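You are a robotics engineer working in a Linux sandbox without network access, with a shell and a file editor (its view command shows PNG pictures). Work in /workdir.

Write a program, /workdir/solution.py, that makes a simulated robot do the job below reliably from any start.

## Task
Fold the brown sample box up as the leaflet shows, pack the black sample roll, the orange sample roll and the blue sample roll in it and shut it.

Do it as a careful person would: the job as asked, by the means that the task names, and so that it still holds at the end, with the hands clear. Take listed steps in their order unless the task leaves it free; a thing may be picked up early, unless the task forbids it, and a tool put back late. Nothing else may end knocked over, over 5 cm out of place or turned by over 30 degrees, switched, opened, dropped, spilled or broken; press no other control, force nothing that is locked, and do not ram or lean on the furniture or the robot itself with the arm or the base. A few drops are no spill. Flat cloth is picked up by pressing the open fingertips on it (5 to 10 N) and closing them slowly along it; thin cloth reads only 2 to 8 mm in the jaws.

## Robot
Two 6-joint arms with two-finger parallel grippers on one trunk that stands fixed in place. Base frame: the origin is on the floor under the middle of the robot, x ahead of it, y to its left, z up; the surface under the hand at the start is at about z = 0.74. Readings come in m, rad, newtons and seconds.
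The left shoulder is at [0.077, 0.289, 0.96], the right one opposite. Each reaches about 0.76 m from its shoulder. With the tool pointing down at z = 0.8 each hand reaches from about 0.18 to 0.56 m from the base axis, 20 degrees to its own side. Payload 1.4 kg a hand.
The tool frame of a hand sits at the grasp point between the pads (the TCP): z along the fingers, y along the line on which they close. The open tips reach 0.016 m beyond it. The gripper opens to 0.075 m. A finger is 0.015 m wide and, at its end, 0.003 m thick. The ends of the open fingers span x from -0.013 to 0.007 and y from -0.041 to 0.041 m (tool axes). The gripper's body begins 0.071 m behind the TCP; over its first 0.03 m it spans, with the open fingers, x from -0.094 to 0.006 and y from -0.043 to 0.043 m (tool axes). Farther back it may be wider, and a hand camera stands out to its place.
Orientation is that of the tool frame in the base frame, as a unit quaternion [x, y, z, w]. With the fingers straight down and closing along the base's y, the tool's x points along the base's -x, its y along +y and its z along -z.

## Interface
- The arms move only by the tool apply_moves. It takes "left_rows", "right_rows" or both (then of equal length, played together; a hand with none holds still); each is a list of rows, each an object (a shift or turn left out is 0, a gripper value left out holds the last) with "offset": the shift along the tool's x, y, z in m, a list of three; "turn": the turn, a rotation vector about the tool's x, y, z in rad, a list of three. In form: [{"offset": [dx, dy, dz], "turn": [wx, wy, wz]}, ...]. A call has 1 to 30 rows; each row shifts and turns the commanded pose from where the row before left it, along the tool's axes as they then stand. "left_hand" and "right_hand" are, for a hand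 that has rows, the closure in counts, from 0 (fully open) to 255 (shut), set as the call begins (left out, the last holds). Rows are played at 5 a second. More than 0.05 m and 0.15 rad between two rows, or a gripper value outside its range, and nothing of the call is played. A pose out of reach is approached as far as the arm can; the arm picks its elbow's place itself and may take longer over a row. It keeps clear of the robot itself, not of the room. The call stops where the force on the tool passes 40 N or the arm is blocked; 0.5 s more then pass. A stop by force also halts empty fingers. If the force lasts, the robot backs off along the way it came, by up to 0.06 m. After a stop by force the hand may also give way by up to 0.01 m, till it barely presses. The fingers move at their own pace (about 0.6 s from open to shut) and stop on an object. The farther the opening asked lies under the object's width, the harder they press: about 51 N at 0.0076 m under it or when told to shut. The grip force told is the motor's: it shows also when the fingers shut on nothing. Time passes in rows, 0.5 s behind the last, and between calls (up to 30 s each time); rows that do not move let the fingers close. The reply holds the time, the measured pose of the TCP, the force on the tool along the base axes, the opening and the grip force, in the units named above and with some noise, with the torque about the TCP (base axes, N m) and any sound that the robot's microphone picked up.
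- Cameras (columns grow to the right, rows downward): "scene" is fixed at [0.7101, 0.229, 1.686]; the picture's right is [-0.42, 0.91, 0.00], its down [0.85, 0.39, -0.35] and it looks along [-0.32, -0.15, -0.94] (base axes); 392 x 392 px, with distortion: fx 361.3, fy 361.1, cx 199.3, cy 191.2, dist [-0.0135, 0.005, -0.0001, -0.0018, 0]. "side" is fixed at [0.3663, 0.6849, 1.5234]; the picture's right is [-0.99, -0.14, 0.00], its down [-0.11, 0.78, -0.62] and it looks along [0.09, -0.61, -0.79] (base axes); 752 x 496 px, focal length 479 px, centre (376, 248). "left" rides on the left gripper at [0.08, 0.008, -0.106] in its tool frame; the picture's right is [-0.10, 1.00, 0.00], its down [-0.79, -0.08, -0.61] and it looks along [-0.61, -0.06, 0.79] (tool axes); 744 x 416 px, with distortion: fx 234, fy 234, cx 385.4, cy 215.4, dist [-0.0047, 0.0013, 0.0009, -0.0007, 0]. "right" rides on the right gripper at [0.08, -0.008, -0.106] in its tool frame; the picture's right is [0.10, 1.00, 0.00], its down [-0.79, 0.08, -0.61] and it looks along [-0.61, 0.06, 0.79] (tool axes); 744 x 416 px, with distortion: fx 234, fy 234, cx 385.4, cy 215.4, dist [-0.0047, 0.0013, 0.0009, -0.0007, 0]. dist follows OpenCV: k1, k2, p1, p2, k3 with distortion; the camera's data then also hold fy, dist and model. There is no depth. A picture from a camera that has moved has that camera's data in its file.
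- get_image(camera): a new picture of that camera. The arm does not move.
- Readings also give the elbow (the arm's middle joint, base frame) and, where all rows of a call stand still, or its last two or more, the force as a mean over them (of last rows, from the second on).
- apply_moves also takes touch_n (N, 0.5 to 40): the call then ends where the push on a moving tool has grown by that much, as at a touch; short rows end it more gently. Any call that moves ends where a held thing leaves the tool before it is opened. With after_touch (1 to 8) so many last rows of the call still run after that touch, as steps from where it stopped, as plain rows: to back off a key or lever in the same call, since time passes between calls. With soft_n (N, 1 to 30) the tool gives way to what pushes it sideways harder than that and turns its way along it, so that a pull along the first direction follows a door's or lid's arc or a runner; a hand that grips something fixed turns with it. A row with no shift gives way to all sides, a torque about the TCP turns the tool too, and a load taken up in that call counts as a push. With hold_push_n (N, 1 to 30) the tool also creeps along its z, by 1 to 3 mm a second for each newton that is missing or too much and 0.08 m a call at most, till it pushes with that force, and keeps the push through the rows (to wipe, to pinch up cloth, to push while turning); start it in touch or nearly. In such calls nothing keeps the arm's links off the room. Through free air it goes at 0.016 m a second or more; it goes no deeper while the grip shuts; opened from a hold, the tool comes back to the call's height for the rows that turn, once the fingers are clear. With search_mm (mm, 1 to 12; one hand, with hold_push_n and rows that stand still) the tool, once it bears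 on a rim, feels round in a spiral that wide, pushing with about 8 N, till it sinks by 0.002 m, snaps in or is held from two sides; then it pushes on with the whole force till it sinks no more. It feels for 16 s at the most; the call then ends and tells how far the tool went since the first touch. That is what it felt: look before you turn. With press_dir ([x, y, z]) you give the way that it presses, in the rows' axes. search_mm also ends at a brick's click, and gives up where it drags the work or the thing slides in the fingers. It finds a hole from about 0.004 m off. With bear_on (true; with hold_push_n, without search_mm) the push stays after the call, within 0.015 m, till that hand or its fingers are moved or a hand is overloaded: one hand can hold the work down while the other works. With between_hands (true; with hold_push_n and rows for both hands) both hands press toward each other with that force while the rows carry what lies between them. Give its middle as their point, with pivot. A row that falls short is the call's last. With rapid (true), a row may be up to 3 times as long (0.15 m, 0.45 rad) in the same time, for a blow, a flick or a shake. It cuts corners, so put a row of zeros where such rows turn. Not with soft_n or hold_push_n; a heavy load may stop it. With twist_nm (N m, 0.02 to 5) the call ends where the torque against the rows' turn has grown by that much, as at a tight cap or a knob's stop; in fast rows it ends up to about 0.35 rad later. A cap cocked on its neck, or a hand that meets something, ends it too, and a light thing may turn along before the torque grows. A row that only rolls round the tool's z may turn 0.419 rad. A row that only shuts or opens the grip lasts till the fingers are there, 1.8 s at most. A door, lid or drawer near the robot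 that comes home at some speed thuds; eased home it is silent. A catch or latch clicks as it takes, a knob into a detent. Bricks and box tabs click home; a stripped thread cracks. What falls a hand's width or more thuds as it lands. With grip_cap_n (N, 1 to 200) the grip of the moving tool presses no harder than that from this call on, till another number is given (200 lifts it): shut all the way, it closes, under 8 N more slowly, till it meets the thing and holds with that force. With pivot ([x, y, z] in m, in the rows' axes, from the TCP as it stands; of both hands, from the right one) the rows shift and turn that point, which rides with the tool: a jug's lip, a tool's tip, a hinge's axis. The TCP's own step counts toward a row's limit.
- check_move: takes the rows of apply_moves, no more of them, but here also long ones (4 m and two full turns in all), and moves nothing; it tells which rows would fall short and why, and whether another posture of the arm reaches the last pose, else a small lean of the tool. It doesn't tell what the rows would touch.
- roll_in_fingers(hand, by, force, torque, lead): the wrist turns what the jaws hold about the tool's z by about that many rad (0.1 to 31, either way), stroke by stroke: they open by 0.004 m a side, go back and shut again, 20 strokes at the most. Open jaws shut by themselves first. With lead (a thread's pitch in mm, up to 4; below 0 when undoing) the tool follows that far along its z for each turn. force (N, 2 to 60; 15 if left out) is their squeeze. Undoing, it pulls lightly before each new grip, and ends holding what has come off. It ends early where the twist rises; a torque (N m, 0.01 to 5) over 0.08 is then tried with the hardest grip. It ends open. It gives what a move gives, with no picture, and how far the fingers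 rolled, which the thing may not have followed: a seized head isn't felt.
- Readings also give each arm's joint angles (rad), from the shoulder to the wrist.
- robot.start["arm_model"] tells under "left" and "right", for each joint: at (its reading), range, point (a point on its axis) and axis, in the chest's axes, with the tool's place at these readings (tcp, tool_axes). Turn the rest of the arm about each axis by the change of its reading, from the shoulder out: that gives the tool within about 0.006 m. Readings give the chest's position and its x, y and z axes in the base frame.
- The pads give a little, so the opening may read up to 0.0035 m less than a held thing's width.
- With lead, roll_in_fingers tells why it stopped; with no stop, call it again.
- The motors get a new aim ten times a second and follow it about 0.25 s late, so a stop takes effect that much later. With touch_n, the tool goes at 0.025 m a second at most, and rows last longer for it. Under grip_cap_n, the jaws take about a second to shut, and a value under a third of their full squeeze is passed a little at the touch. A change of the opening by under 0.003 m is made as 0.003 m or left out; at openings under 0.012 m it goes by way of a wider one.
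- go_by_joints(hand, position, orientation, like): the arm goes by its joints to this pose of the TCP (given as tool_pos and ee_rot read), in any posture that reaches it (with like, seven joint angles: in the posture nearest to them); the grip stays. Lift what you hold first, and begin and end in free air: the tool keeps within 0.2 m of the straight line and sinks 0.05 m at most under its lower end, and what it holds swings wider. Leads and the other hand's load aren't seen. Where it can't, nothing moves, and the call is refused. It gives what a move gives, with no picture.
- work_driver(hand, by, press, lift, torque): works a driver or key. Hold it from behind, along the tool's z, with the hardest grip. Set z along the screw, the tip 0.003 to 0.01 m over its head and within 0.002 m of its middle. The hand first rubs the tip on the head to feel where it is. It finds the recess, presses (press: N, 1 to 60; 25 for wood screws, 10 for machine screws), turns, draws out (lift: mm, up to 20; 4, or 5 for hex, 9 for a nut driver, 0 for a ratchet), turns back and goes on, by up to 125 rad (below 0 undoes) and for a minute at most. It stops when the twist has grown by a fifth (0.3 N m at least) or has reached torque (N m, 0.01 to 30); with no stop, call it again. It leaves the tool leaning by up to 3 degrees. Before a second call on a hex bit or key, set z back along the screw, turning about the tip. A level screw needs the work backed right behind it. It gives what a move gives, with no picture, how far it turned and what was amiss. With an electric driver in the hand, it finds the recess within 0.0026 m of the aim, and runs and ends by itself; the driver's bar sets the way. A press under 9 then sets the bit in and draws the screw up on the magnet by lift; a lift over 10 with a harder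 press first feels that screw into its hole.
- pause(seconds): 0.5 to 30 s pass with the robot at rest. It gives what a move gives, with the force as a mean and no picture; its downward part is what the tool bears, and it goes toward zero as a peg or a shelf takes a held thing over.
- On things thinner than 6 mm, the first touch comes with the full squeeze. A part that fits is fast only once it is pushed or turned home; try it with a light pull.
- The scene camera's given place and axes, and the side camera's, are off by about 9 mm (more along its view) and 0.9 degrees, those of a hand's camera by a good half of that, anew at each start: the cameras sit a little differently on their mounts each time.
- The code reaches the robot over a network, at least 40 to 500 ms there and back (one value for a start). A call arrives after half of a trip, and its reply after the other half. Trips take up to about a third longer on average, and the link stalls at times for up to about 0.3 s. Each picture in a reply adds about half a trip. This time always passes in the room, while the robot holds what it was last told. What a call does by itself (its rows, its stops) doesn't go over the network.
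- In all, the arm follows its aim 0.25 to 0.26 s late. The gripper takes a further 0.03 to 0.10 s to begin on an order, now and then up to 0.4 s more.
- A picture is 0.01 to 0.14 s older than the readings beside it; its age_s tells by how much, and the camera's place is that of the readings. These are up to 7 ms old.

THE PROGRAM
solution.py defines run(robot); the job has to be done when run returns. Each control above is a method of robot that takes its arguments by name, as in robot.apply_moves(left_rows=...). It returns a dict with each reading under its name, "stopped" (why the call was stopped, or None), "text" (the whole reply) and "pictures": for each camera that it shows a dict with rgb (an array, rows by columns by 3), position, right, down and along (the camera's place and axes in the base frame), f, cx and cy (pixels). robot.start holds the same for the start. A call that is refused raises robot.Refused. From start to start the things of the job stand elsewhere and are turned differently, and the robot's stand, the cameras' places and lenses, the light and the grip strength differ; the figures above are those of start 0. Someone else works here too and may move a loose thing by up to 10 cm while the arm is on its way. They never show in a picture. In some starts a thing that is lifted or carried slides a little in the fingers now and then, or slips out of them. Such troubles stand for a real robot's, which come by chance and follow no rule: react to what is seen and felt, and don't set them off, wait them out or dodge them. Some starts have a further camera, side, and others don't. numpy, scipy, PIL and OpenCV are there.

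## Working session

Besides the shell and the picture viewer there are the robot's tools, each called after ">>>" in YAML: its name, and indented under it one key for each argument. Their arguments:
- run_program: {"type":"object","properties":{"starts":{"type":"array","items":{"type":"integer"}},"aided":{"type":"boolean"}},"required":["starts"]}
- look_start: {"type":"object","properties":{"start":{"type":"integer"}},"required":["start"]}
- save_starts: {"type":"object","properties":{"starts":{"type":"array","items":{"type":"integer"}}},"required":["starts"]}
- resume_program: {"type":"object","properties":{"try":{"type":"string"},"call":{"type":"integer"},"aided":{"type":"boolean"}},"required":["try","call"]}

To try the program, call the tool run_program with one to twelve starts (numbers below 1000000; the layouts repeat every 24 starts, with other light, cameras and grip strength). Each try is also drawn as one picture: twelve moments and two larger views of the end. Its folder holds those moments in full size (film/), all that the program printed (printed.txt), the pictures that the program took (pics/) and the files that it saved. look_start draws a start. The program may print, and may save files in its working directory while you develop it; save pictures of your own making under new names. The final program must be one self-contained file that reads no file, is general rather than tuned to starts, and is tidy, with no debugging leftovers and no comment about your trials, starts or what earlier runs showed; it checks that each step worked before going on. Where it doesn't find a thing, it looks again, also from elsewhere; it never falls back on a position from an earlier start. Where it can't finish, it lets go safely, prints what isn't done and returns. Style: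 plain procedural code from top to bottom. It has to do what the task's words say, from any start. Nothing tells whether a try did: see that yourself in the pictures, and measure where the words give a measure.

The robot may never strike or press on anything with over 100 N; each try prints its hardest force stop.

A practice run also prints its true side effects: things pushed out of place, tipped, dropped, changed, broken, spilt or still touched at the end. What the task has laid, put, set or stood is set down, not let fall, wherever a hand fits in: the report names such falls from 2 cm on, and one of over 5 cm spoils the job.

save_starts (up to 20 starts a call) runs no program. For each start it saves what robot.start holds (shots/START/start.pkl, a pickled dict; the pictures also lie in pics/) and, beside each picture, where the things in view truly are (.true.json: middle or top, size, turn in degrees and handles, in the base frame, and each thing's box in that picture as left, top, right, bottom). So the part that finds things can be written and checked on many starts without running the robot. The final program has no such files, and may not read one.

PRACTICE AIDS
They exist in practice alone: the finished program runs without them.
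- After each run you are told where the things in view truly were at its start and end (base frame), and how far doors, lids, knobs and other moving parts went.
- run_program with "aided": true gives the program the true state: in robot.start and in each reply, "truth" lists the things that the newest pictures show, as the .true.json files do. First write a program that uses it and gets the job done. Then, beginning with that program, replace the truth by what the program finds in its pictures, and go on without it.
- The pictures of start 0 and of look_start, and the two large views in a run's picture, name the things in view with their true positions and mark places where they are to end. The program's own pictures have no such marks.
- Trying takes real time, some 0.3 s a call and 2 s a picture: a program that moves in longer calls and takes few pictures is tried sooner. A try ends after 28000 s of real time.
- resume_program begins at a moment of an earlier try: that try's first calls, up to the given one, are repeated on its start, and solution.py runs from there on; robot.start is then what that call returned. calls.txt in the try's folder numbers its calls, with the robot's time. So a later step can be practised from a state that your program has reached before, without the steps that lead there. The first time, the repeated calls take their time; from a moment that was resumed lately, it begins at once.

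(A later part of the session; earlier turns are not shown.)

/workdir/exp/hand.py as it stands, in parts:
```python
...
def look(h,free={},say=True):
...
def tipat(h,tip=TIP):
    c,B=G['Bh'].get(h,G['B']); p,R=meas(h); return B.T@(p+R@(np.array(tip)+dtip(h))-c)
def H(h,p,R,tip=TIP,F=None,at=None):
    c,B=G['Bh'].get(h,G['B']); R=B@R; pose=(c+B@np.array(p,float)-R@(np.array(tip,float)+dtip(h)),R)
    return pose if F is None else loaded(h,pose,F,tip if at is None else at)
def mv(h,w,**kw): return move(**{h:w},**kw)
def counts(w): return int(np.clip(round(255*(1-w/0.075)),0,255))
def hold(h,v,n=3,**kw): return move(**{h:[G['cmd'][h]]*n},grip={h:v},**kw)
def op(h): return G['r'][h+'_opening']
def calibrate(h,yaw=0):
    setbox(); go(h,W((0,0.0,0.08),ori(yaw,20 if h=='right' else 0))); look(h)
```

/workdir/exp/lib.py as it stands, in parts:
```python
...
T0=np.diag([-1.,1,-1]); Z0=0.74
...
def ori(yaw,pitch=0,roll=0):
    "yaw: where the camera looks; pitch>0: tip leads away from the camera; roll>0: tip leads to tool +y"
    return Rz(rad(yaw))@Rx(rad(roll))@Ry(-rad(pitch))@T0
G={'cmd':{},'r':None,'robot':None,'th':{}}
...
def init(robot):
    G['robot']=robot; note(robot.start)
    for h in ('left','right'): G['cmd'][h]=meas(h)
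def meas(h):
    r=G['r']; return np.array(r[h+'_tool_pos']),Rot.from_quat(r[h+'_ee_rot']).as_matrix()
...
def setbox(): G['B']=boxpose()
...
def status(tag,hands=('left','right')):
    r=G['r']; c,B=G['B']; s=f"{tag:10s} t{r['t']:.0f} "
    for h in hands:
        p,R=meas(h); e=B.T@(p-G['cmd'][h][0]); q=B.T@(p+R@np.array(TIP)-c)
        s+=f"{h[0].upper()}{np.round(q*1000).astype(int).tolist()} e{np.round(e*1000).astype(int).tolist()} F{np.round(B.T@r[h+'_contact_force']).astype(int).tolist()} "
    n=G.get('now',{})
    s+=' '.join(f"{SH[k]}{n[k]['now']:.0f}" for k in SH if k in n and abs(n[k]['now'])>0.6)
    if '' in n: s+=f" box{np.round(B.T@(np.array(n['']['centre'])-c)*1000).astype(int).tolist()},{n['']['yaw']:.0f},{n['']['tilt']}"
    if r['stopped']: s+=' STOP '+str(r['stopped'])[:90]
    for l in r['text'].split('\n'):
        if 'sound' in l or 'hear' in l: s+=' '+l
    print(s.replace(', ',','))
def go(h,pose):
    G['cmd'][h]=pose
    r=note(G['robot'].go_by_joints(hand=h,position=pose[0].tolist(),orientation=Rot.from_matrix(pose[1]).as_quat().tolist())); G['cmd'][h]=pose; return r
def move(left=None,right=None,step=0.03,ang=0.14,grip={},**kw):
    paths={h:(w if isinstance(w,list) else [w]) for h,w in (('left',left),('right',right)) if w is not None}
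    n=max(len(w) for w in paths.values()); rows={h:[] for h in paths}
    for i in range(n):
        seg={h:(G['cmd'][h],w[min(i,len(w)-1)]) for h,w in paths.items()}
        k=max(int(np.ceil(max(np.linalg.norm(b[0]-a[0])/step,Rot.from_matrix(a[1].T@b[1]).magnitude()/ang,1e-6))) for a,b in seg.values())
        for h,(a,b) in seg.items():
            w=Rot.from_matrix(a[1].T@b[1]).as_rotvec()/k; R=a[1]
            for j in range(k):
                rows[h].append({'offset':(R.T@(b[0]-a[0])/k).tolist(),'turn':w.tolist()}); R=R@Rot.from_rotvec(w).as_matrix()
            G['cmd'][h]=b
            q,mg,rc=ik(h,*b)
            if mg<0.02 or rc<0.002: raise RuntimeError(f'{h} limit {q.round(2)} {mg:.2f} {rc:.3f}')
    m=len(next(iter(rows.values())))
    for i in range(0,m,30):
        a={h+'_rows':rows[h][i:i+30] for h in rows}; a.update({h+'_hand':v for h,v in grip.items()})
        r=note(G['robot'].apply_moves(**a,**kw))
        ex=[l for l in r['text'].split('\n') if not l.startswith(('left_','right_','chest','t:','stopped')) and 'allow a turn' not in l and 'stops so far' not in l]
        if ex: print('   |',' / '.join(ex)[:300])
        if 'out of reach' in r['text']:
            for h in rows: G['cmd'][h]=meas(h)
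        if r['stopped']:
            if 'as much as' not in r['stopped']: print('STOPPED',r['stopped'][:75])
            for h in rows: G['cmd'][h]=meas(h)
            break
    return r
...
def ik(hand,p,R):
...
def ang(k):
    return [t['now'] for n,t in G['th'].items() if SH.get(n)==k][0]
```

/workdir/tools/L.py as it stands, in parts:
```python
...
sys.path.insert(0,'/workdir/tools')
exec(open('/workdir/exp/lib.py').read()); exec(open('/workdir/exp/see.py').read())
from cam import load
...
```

>>> run_program:
  starts: [16]
  aided: true

```text
start 16: the program ran to its end; ended at 211 s after 169 calls; force stops 0; side effects: none; picture: runs/030_start16/film.png
truly, at the start (base frame, m): brown sample box middle [0.401, 0.112, 0.741], turned 2.0 degrees; black sample roll middle [0.259, -0.205, 0.752], turned -180.0 degrees; brown sample box inside top [0.401, 0.114, 0.743], turned 2.0 degrees; orange sample roll middle [0.545, -0.114, 0.752], turned 149.0 degrees; blue sample roll middle [0.496, -0.197, 0.752], turned -14.0 degrees; brown sample box left side middle [0.301, 0.109, 0.741], turned to 0.0 degrees (shut 90.0, open 0.0); brown sample box left front ear middle [0.305, 0.003, 0.741], turned to 0.0 degrees (shut 90.0, open 0.0); brown sample box left back ear middle [0.298, 0.214, 0.741], turned to 0.0 degrees (shut 90.0, open 0.0); brown sample box front wall middle [0.405, 0.007, 0.741], turned to -0.0 degrees (shut 90.0, open 0.0); brown sample box inner wall middle [0.406, -0.038, 0.741], turned to 0.0 degrees (shut 90.0, open 0.0); brown sample box wall top middle [0.406, -0.016, 0.741], turned to 0.0 degrees (shut 90.0, open 0.0); brown sample box back wall middle [0.398, 0.218, 0.741], turned to -0.0 degrees (shut 90.0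, open 0.0); brown sample box right side middle [0.502, 0.116, 0.741], turned to 0.0 degrees (shut 90.0, open 0.0); brown sample box right front ear middle [0.505, 0.009, 0.741], turned to 0.0 degrees (shut 90.0, open 0.0); brown sample box left lid wing middle [0.303, 0.318, 0.741], turned to 0.0 degrees (shut 90.0, open 0.0); brown sample box right back ear middle [0.498, 0.221, 0.741], turned to 0.0 degrees (shut 90.0, open 0.0)
truly, at the end (base frame, m): brown sample box middle [0.396, 0.131, 0.742], turned 7.0 degrees; black sample roll middle [0.259, -0.205, 0.752], turned -180.0 degrees; brown sample box inside top [0.396, 0.133, 0.743], turned 7.0 degrees; orange sample roll middle [0.545, -0.114, 0.752], turned 149.0 degrees; blue sample roll middle [0.496, -0.197, 0.752], turned -14.0 degrees; brown sample box lid middle [0.372, 0.336, 0.741], turned to 0.0 degrees (shut 90.0, open 0.0); brown sample box back wall middle [0.384, 0.236, 0.741], turned to 0.0 degrees (shut 90.0, open 0.0); brown sample box right lid wing middle [0.463, 0.349, 0.742], turned to 0.2 degrees (shut 90.0, open 0.0); brown sample box right back ear middle [0.484, 0.247, 0.742], turned to 0.1 degrees (shut 90.0, open 0.0); brown sample box left lid wing middle [0.281, 0.328, 0.742], turned to 0.1 degrees (shut 90.0, open 0.0); brown sample box left back ear middle [0.284, 0.224, 0.742], turned to 0.1 degrees (shut 90.0, open 0.0); brown sample box lid flap middle [0.361, 0.431, 0.741], turned to 0.0 degrees (shut 90.0, open 0.0); brown sample box right side middle [0.496, 0.143, 0.742], turned to 0.0 degrees (shut 90.0, open 0.0); brown sample box left side middle [0.296, 0.119, 0.742], turned to 0.0 degrees (shut 90.0, open 0.0); brown sample box front wall middle [0.408, 0.026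, 0.742], turned to -0.0 degrees (shut 90.0, open 0.0); brown sample box right front ear middle [0.508, 0.037, 0.742], turned to 0.0 degrees (shut 90.0, open 0.0)
truly, parts that move: brown sample box left side turns from 90 (shut) to 0 (open) degrees: 0 at the start, 0 to 0 on the way, 0 at the end; brown sample box left front ear turns from 90 (shut) to 0 (open) degrees: 0 at the start, 0 to 0 on the way, 0 at the end; brown sample box left back ear turns from 90 (shut) to 0 (open) degrees: 0 at the start, 0 to 0.1 on the way, 0.1 at the end; brown sample box front wall turns from 90 (shut) to 0 (open) degrees: -0 at the start, -0 to 0.1 on the way, -0 at the end; brown sample box inner wall turns from 90 (shut) to 0 (open) degrees: 0 at the start, 0 to 0 on the way, -0 at the end; brown sample box wall top turns from 90 (shut) to 0 (open) degrees: 0 at the start, 0 to 0 on the way, -0 at the end; brown sample box back wall turns from 90 (shut) to 0 (open) degrees: -0 at the start, -0.1 to -0 on the way, 0 at the end; brown sample box right side turns from 90 (shut) to 0 (open) degrees: 0 at the start, 0 to 12.4 on the way, 0 at the end
tips left [-0.0997 -2.0944 10.3804] 0.12889992372766967
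   see l w75.1 [-35.3   6.7  83.6] [39.8  5.  82.3] [-91.2  -2.5  -1.1] 106 117 {}
14 0.074 0 0 w0 0.0461 [4.4, 6.1, 7.8, 9.9, 11.6, 12.4, 0.0, 0.0] rest 0.0
14 0.06 0 0 w0 0.058 [4.1, 6.4, 8.4, 10.6, 0.0] rest 0.0
   | left hand out of reach, approached as far as the arm can: row 4 (row 4: joint 4 at its end (1 is at the shoulder); short by 0.006 m and 0.122 rad)
   | left hand out of reach, approached as far as the arm can: row 1 (row 1: joint 4 at its end (1 is at the shoulder); short by 0.013 m and 0.035 rad)
   | left hand out of reach, approached as far as the arm can: row 8 (row 8: the arm can't take that pose from this posture; short by 0.006 m and 0.017 rad)
   | left hand out of reach, approached as far as the arm can: row 1 (row 1: the arm can't take that pose from this posture; short by 0.021 m and 0.052 rad)
16 0.07 -30 0 w0 0.0 [0.0, 0.0, 0.0, 0.0, 0.0, 0.0, 0.0, 0.0, 0.0, 0.0, 0.0, 0.0, 0.0, 0.0, 0.0, 0.0, 0.0, 0.0] rest 0.1
16 0.07 25 0 w0 0.0 [0.0, 0.0, 0.0, 0.0, 0.0, 0.0, 0.0, 0.0, 0.0, 0.0, 0.0, 0.0, 0.0, 0.0, 0.0, 0.0, 0.0, 0.0] rest 0.0
16 0.07 0 8 w0 0.0 [0.0, 0.0, 0.0, 0.0, 0.0, 0.0, 0.0, 0.0, 0.0, 0.0, 0.0, 0.0, 0.0, 0.0, 0.0, 0.0, 0.0, 0.0] rest 0.0
16 0.07 0 -8 w0 0.0 [0.0, 0.0, 0.0, 0.0, 0.0, 0.0, 0.0, 0.0, 0.0, 0.0, 0.0, 0.0, 0.0, 0.0, 0.0, 0.0, 0.0, 0.0] rest 0.0
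19 0.076 0 0 w0 0.0 [0.0, 0.0, 0.0, 0.0, 0.0, 0.0, 0.0, 0.0, 0.0, 0.0, 0.0, 0.0, 0.0, 0.0, 0.0, 0.0, 0.0, 0.0] rest 0.0
```

```bash
cd /workdir; python - <<'E'
s=open('exp/lib.py').read()
s=s.replace("""            G['cmd'][h]=b
""","""            G['cmd'][h]=b
            q,mg,rc=ik(h,*b)
            if mg<0.02 or rc<0.002: raise RuntimeError(f'{h} limit {q.round(2)} {mg:.2f} {rc:.3f}')
""")
s=s.replace("""        if r['stopped']:
            if 'as much""","""        if 'out of reach' in r['text']:
            for h in rows: G['cmd'][h]=meas(h)
        if r['stopped']:
            if 'as much""")
open('exp/lib.py','w').write(s)
E
cat > exp/e3.py <<'E'
def run(robot):
    init(robot); setbox(); h='left'; P=24
    go('right',(np.array([0.3,-0.3,0.95]),T0)); calibrate(h,-90)
    for S,u0,pit,walk in ((20,.078,25,0),(16,.076,0,30),(22,.078,0,0),(26,.078,0,0),(30,.078,0,0),(22,.078,0,0)):
        setbox(); w=0.126-u0; hold(h,counts(w),2,grip_cap_n=200); xc=0.006 if pit>0 or walk else 0; tip=(xc,-w/2,0.016); r0=-3
        O=lambda r:ori(-90,pit,r)
        mv(h,H(h,(u0,0,0.03),O(r0),tip)); look(h,say=False)
        mv(h,H(h,(u0,0,0.008),O(r0),tip))
        mv(h,H(h,(u0,0,-0.001),O(r0),tip,(0,0,-P),(xc,-0.008,0.016)),step=0.005)
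        hold(h,255,5,grip_cap_n=14); w0=w=op(h); look(h)
        tip=(xc,-w/2,0.016); p0=tipat(h,tip); p0[2]=0.003; out=[]
        if walk:
            for pit in np.arange(5,walk+1,5): mv(h,H(h,p0,O(r0),tip,(0,0,-P),(xc,-0.008,0.016))); out.append(ang('RS'))
            look(h)
        mv(h,H(h,p0,O(r0+2),tip,(0,0,-P))); hold(h,255,3,grip_cap_n=S); w0=w=op(h)
        for A in np.arange(4,40,1.5):
            r=mv(h,H(h,p0,O(r0+A),tip,(0,0,-P))); w=op(h); out.append(ang('RS'))
            if w<w0-0.005 or ang('RS')>21 or r['stopped']: break
        hold(h,counts(w+0.02),2); p,R=meas(h); mv(h,(p+[0,0,0.04],R)); print(S,u0,pit,'w0',w0,out,'rest',ang('RS'))
E
./mk e3
```

```text
(no output)
```

>>> run_program:
  starts: [16]
  aided: true

```text
start 16: the program crashed; ended at 145 s after 105 calls; force stops 0; side effects: none; picture: runs/031_start16/film.png
truly, at the start (base frame, m): brown sample box middle [0.401, 0.112, 0.741], turned 2.0 degrees; black sample roll middle [0.259, -0.205, 0.752], turned -180.0 degrees; brown sample box inside top [0.401, 0.114, 0.743], turned 2.0 degrees; orange sample roll middle [0.545, -0.114, 0.752], turned 149.0 degrees; blue sample roll middle [0.496, -0.197, 0.752], turned -14.0 degrees; brown sample box left side middle [0.301, 0.109, 0.741], turned to 0.0 degrees (shut 90.0, open 0.0); brown sample box left front ear middle [0.305, 0.003, 0.741], turned to 0.0 degrees (shut 90.0, open 0.0); brown sample box left back ear middle [0.298, 0.214, 0.741], turned to 0.0 degrees (shut 90.0, open 0.0); brown sample box front wall middle [0.405, 0.007, 0.741], turned to -0.0 degrees (shut 90.0, open 0.0); brown sample box inner wall middle [0.406, -0.038, 0.741], turned to 0.0 degrees (shut 90.0, open 0.0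); brown sample box wall top middle [0.406, -0.016, 0.741], turned to 0.0 degrees (shut 90.0, open 0.0); brown sample box back wall middle [0.398, 0.218, 0.741], turned to -0.0 degrees (shut 90.0, open 0.0); brown sample box right side middle [0.502, 0.116, 0.741], turned to 0.0 degrees (shut 90.0, open 0.0); brown sample box right front ear middle [0.505, 0.009, 0.741], turned to 0.0 degrees (shut 90.0, open 0.0); brown sample box left lid wing middle [0.303, 0.318, 0.741], turned to 0.0 degrees (shut 90.0, open 0.0); brown sample box right back ear middle [0.498, 0.221, 0.741], turned to 0.0 degrees (shut 90.0, open 0.0)
truly, at the end (base frame, m): brown sample box middle [0.403, 0.116, 0.742], turned 2.0 degrees; black sample roll middle [0.259, -0.205, 0.752], turned -180.0 degrees; brown sample box inside top [0.402, 0.118, 0.743], turned 2.0 degrees; orange sample roll middle [0.545, -0.114, 0.752], turned 149.0 degrees; blue sample roll middle [0.496, -0.197, 0.752], turned -14.0 degrees; brown sample box right side middle [0.503, 0.12, 0.742], turned to -0.0 degrees (shut 90.0, open 0.0); brown sample box right front ear middle [0.507, 0.014, 0.742], turned to 0.6 degrees (shut 90.0, open 0.0); brown sample box right back ear middle [0.498, 0.225, 0.742], turned to 0.6 degrees (shut 90.0, open 0.0); brown sample box front wall middle [0.407, 0.01, 0.742], turned to 0.0 degrees (shut 90.0, open 0.0); brown sample box wall top middle [0.408, -0.012, 0.742], turned to -0.0 degrees (shut 90.0, open 0.0); brown sample box back wall middle [0.398, 0.222, 0.742], turned to -0.0 degrees (shut 90.0, open 0.0); brown sample box inner wall middle [0.409, -0.034, 0.742], turned to -0.0 degrees (shut 90.0, open 0.0); brown sample box right lid wing middle [0.485, 0.329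, 0.742], turned to 0.0 degrees (shut 90.0, open 0.0); leaflet middle [0.774, 0.072, 0.873], turned -91.0 degrees; brown sample box left side middle [0.302, 0.112, 0.742], turned to 0.0 degrees (shut 90.0, open 0.0); brown sample box left front ear middle [0.307, 0.005, 0.742], turned to 0.0 degrees (shut 90.0, open 0.0)
truly, parts that move: brown sample box left side turns from 90 (shut) to 0 (open) degrees: 0 at the start, 0 to 0 on the way, 0 at the end; brown sample box left front ear turns from 90 (shut) to 0 (open) degrees: 0 at the start, 0 to 0 on the way, 0 at the end; brown sample box left back ear turns from 90 (shut) to 0 (open) degrees: 0 at the start, 0 to 0 on the way, 0 at the end; brown sample box front wall turns from 90 (shut) to 0 (open) degrees: -0 at the start, -0 to -0 on the way, 0 at the end; brown sample box inner wall turns from 90 (shut) to 0 (open) degrees: 0 at the start, 0 to 0 on the way, -0 at the end; brown sample box wall top turns from 90 (shut) to 0 (open) degrees: 0 at the start, 0 to 0 on the way, -0 at the end; brown sample box back wall turns from 90 (shut) to 0 (open) degrees: -0 at the start, -0 to 0.1 on the way, -0 at the end; brown sample box right side turns from 90 (shut) to 0 (open) degrees: 0 at the start, -0.1 to 13 on the way, -0 at the end
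tips left [-0.0997 -2.0944 10.3804] 0.12889992372766967
   see l w75.1 [-35.3   6.7  83.6] [39.8  5.  82.3] [-91.2  -2.5  -1.1] 106 117 {}
   see l w36.0 [84.2 -1.9  5. ] [120.2  -1.8   2.7] [-89.6  22.8  -3.7] 117 123 {}
20 0.078 25 w0 0.0336 [2.6, 3.3, 4.3, 5.4, -0.0] rest 0.0
   see l w40.9 [79.1 -4.4  1.5] [119.9  -4.1  -1.4] [-89.6  -1.3  -4.1] 76 82 {}
   see l w36.2 [84.1 -4.6  5.3] [120.3  -3.7   3.2] [-88.6  29.6  -3.5] 120 132 {}
STOPPED stopped in row 1 (left hand): the held thing left the tool; the commanded p
16 0.076 30 w0 0.0362 [0.5, 0.6, 0.4, 0.3, 0.3, 0.2, 2.6, 3.9, 5.5, 6.2, 7.4, 7.8, 0.0] rest 0.0
   see l w40.3 [79.8  8.4  2.9] [120.    8.3   0.5] [-89.9  -4.7  -3.5] 87 92 {}
22 0.078 0 w0 0.04 [3.8, 5.2, 6.9, 8.3, 10.1, 11.7, 13.0, 0.1] rest 0.1
   see l w0.0 [113.8   5.1   3. ] [113.8   5.1   3. ] [-89.7  -2.8  -0.9] 75 79 {}
26 0.078 0 w0 0.0 [-0.1, -0.1, -0.1, -0.1, -0.1, -0.1, -0.1, -0.1, -0.0, -0.0, -0.0, -0.0, -0.0, -0.0, -0.0, -0.0, -0.0, -0.0, -0.0, -0.1, -0.1, -0.1, -0.1, -0.1] rest -0.0
   see l w0.0 [140.5 -16.5   4.9] [140.5 -16.5   4.9] [-91.   -1.4   3.2] 63 63 {}
Traceback (most recent call last):
  File "solution.py", line 314, in run
    mv(h,H(h,p0,O(r0+2),tip,(0,0,-P))); hold(h,255,3,grip_cap_n=S); w0=w=op(h)
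    ~~^^^^^^^^^^^^^^^^^^^^^^^^^^^^^^^^
  File "solution.py", line 294, in mv
    def mv(h,w,**kw): return move(**{h:w},**kw)
                             ~~~~^^^^^^^^^^^^^^
  File "solution.py", line 65, in move
    if mg<0.02 or rc<0.002: raise RuntimeError(f'{h} limit {q.round(2)} {mg:.2f} {rc:.3f}')
                            ^^^^^^^^^^^^^^^^^^^^^^^^^^^^^^^^^^^^^^^^^^^^^^^^^^^^^^^^^^^^^^^
RuntimeError: left limit [ 0.46  1.68  0.    0.24  1.38  1.46 -1.05] 0.16 -0.011
```

```bash
cd /workdir; ls; cat mk; ls exp tools runs | head -100
```

```text
__pycache__
exp
log.pkl
mk
pics
runs
shots
solution.py
start0
tools
v
#!/bin/sh
cat exp/lib.py exp/see.py exp/hand.py exp/$1.py > solution.py; python -m py_compile solution.py
exp:
e1.py
e2.py
e3.py
hand.py
lib.py
see.py

runs:
003_start3
004_start3
005_start3
006_start3
007_start16
008_start16
009_start16
010_start16
011_start16
012_start16
013_start16
014_start16
015_start14
016_start14
017_start14
018_start14
019_start16
020_start16
021_start16
022_start16
023_start16
024_start16
025_start16
026_start16
027_start16
028_start16
029_start14
030_start16
031_start16

tools:
L.py
cam.py
dry.py
geom.py
kin.py
kin0.py
mont.py
poses.json
r2.py
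rect.py
summ.py
true.py
```

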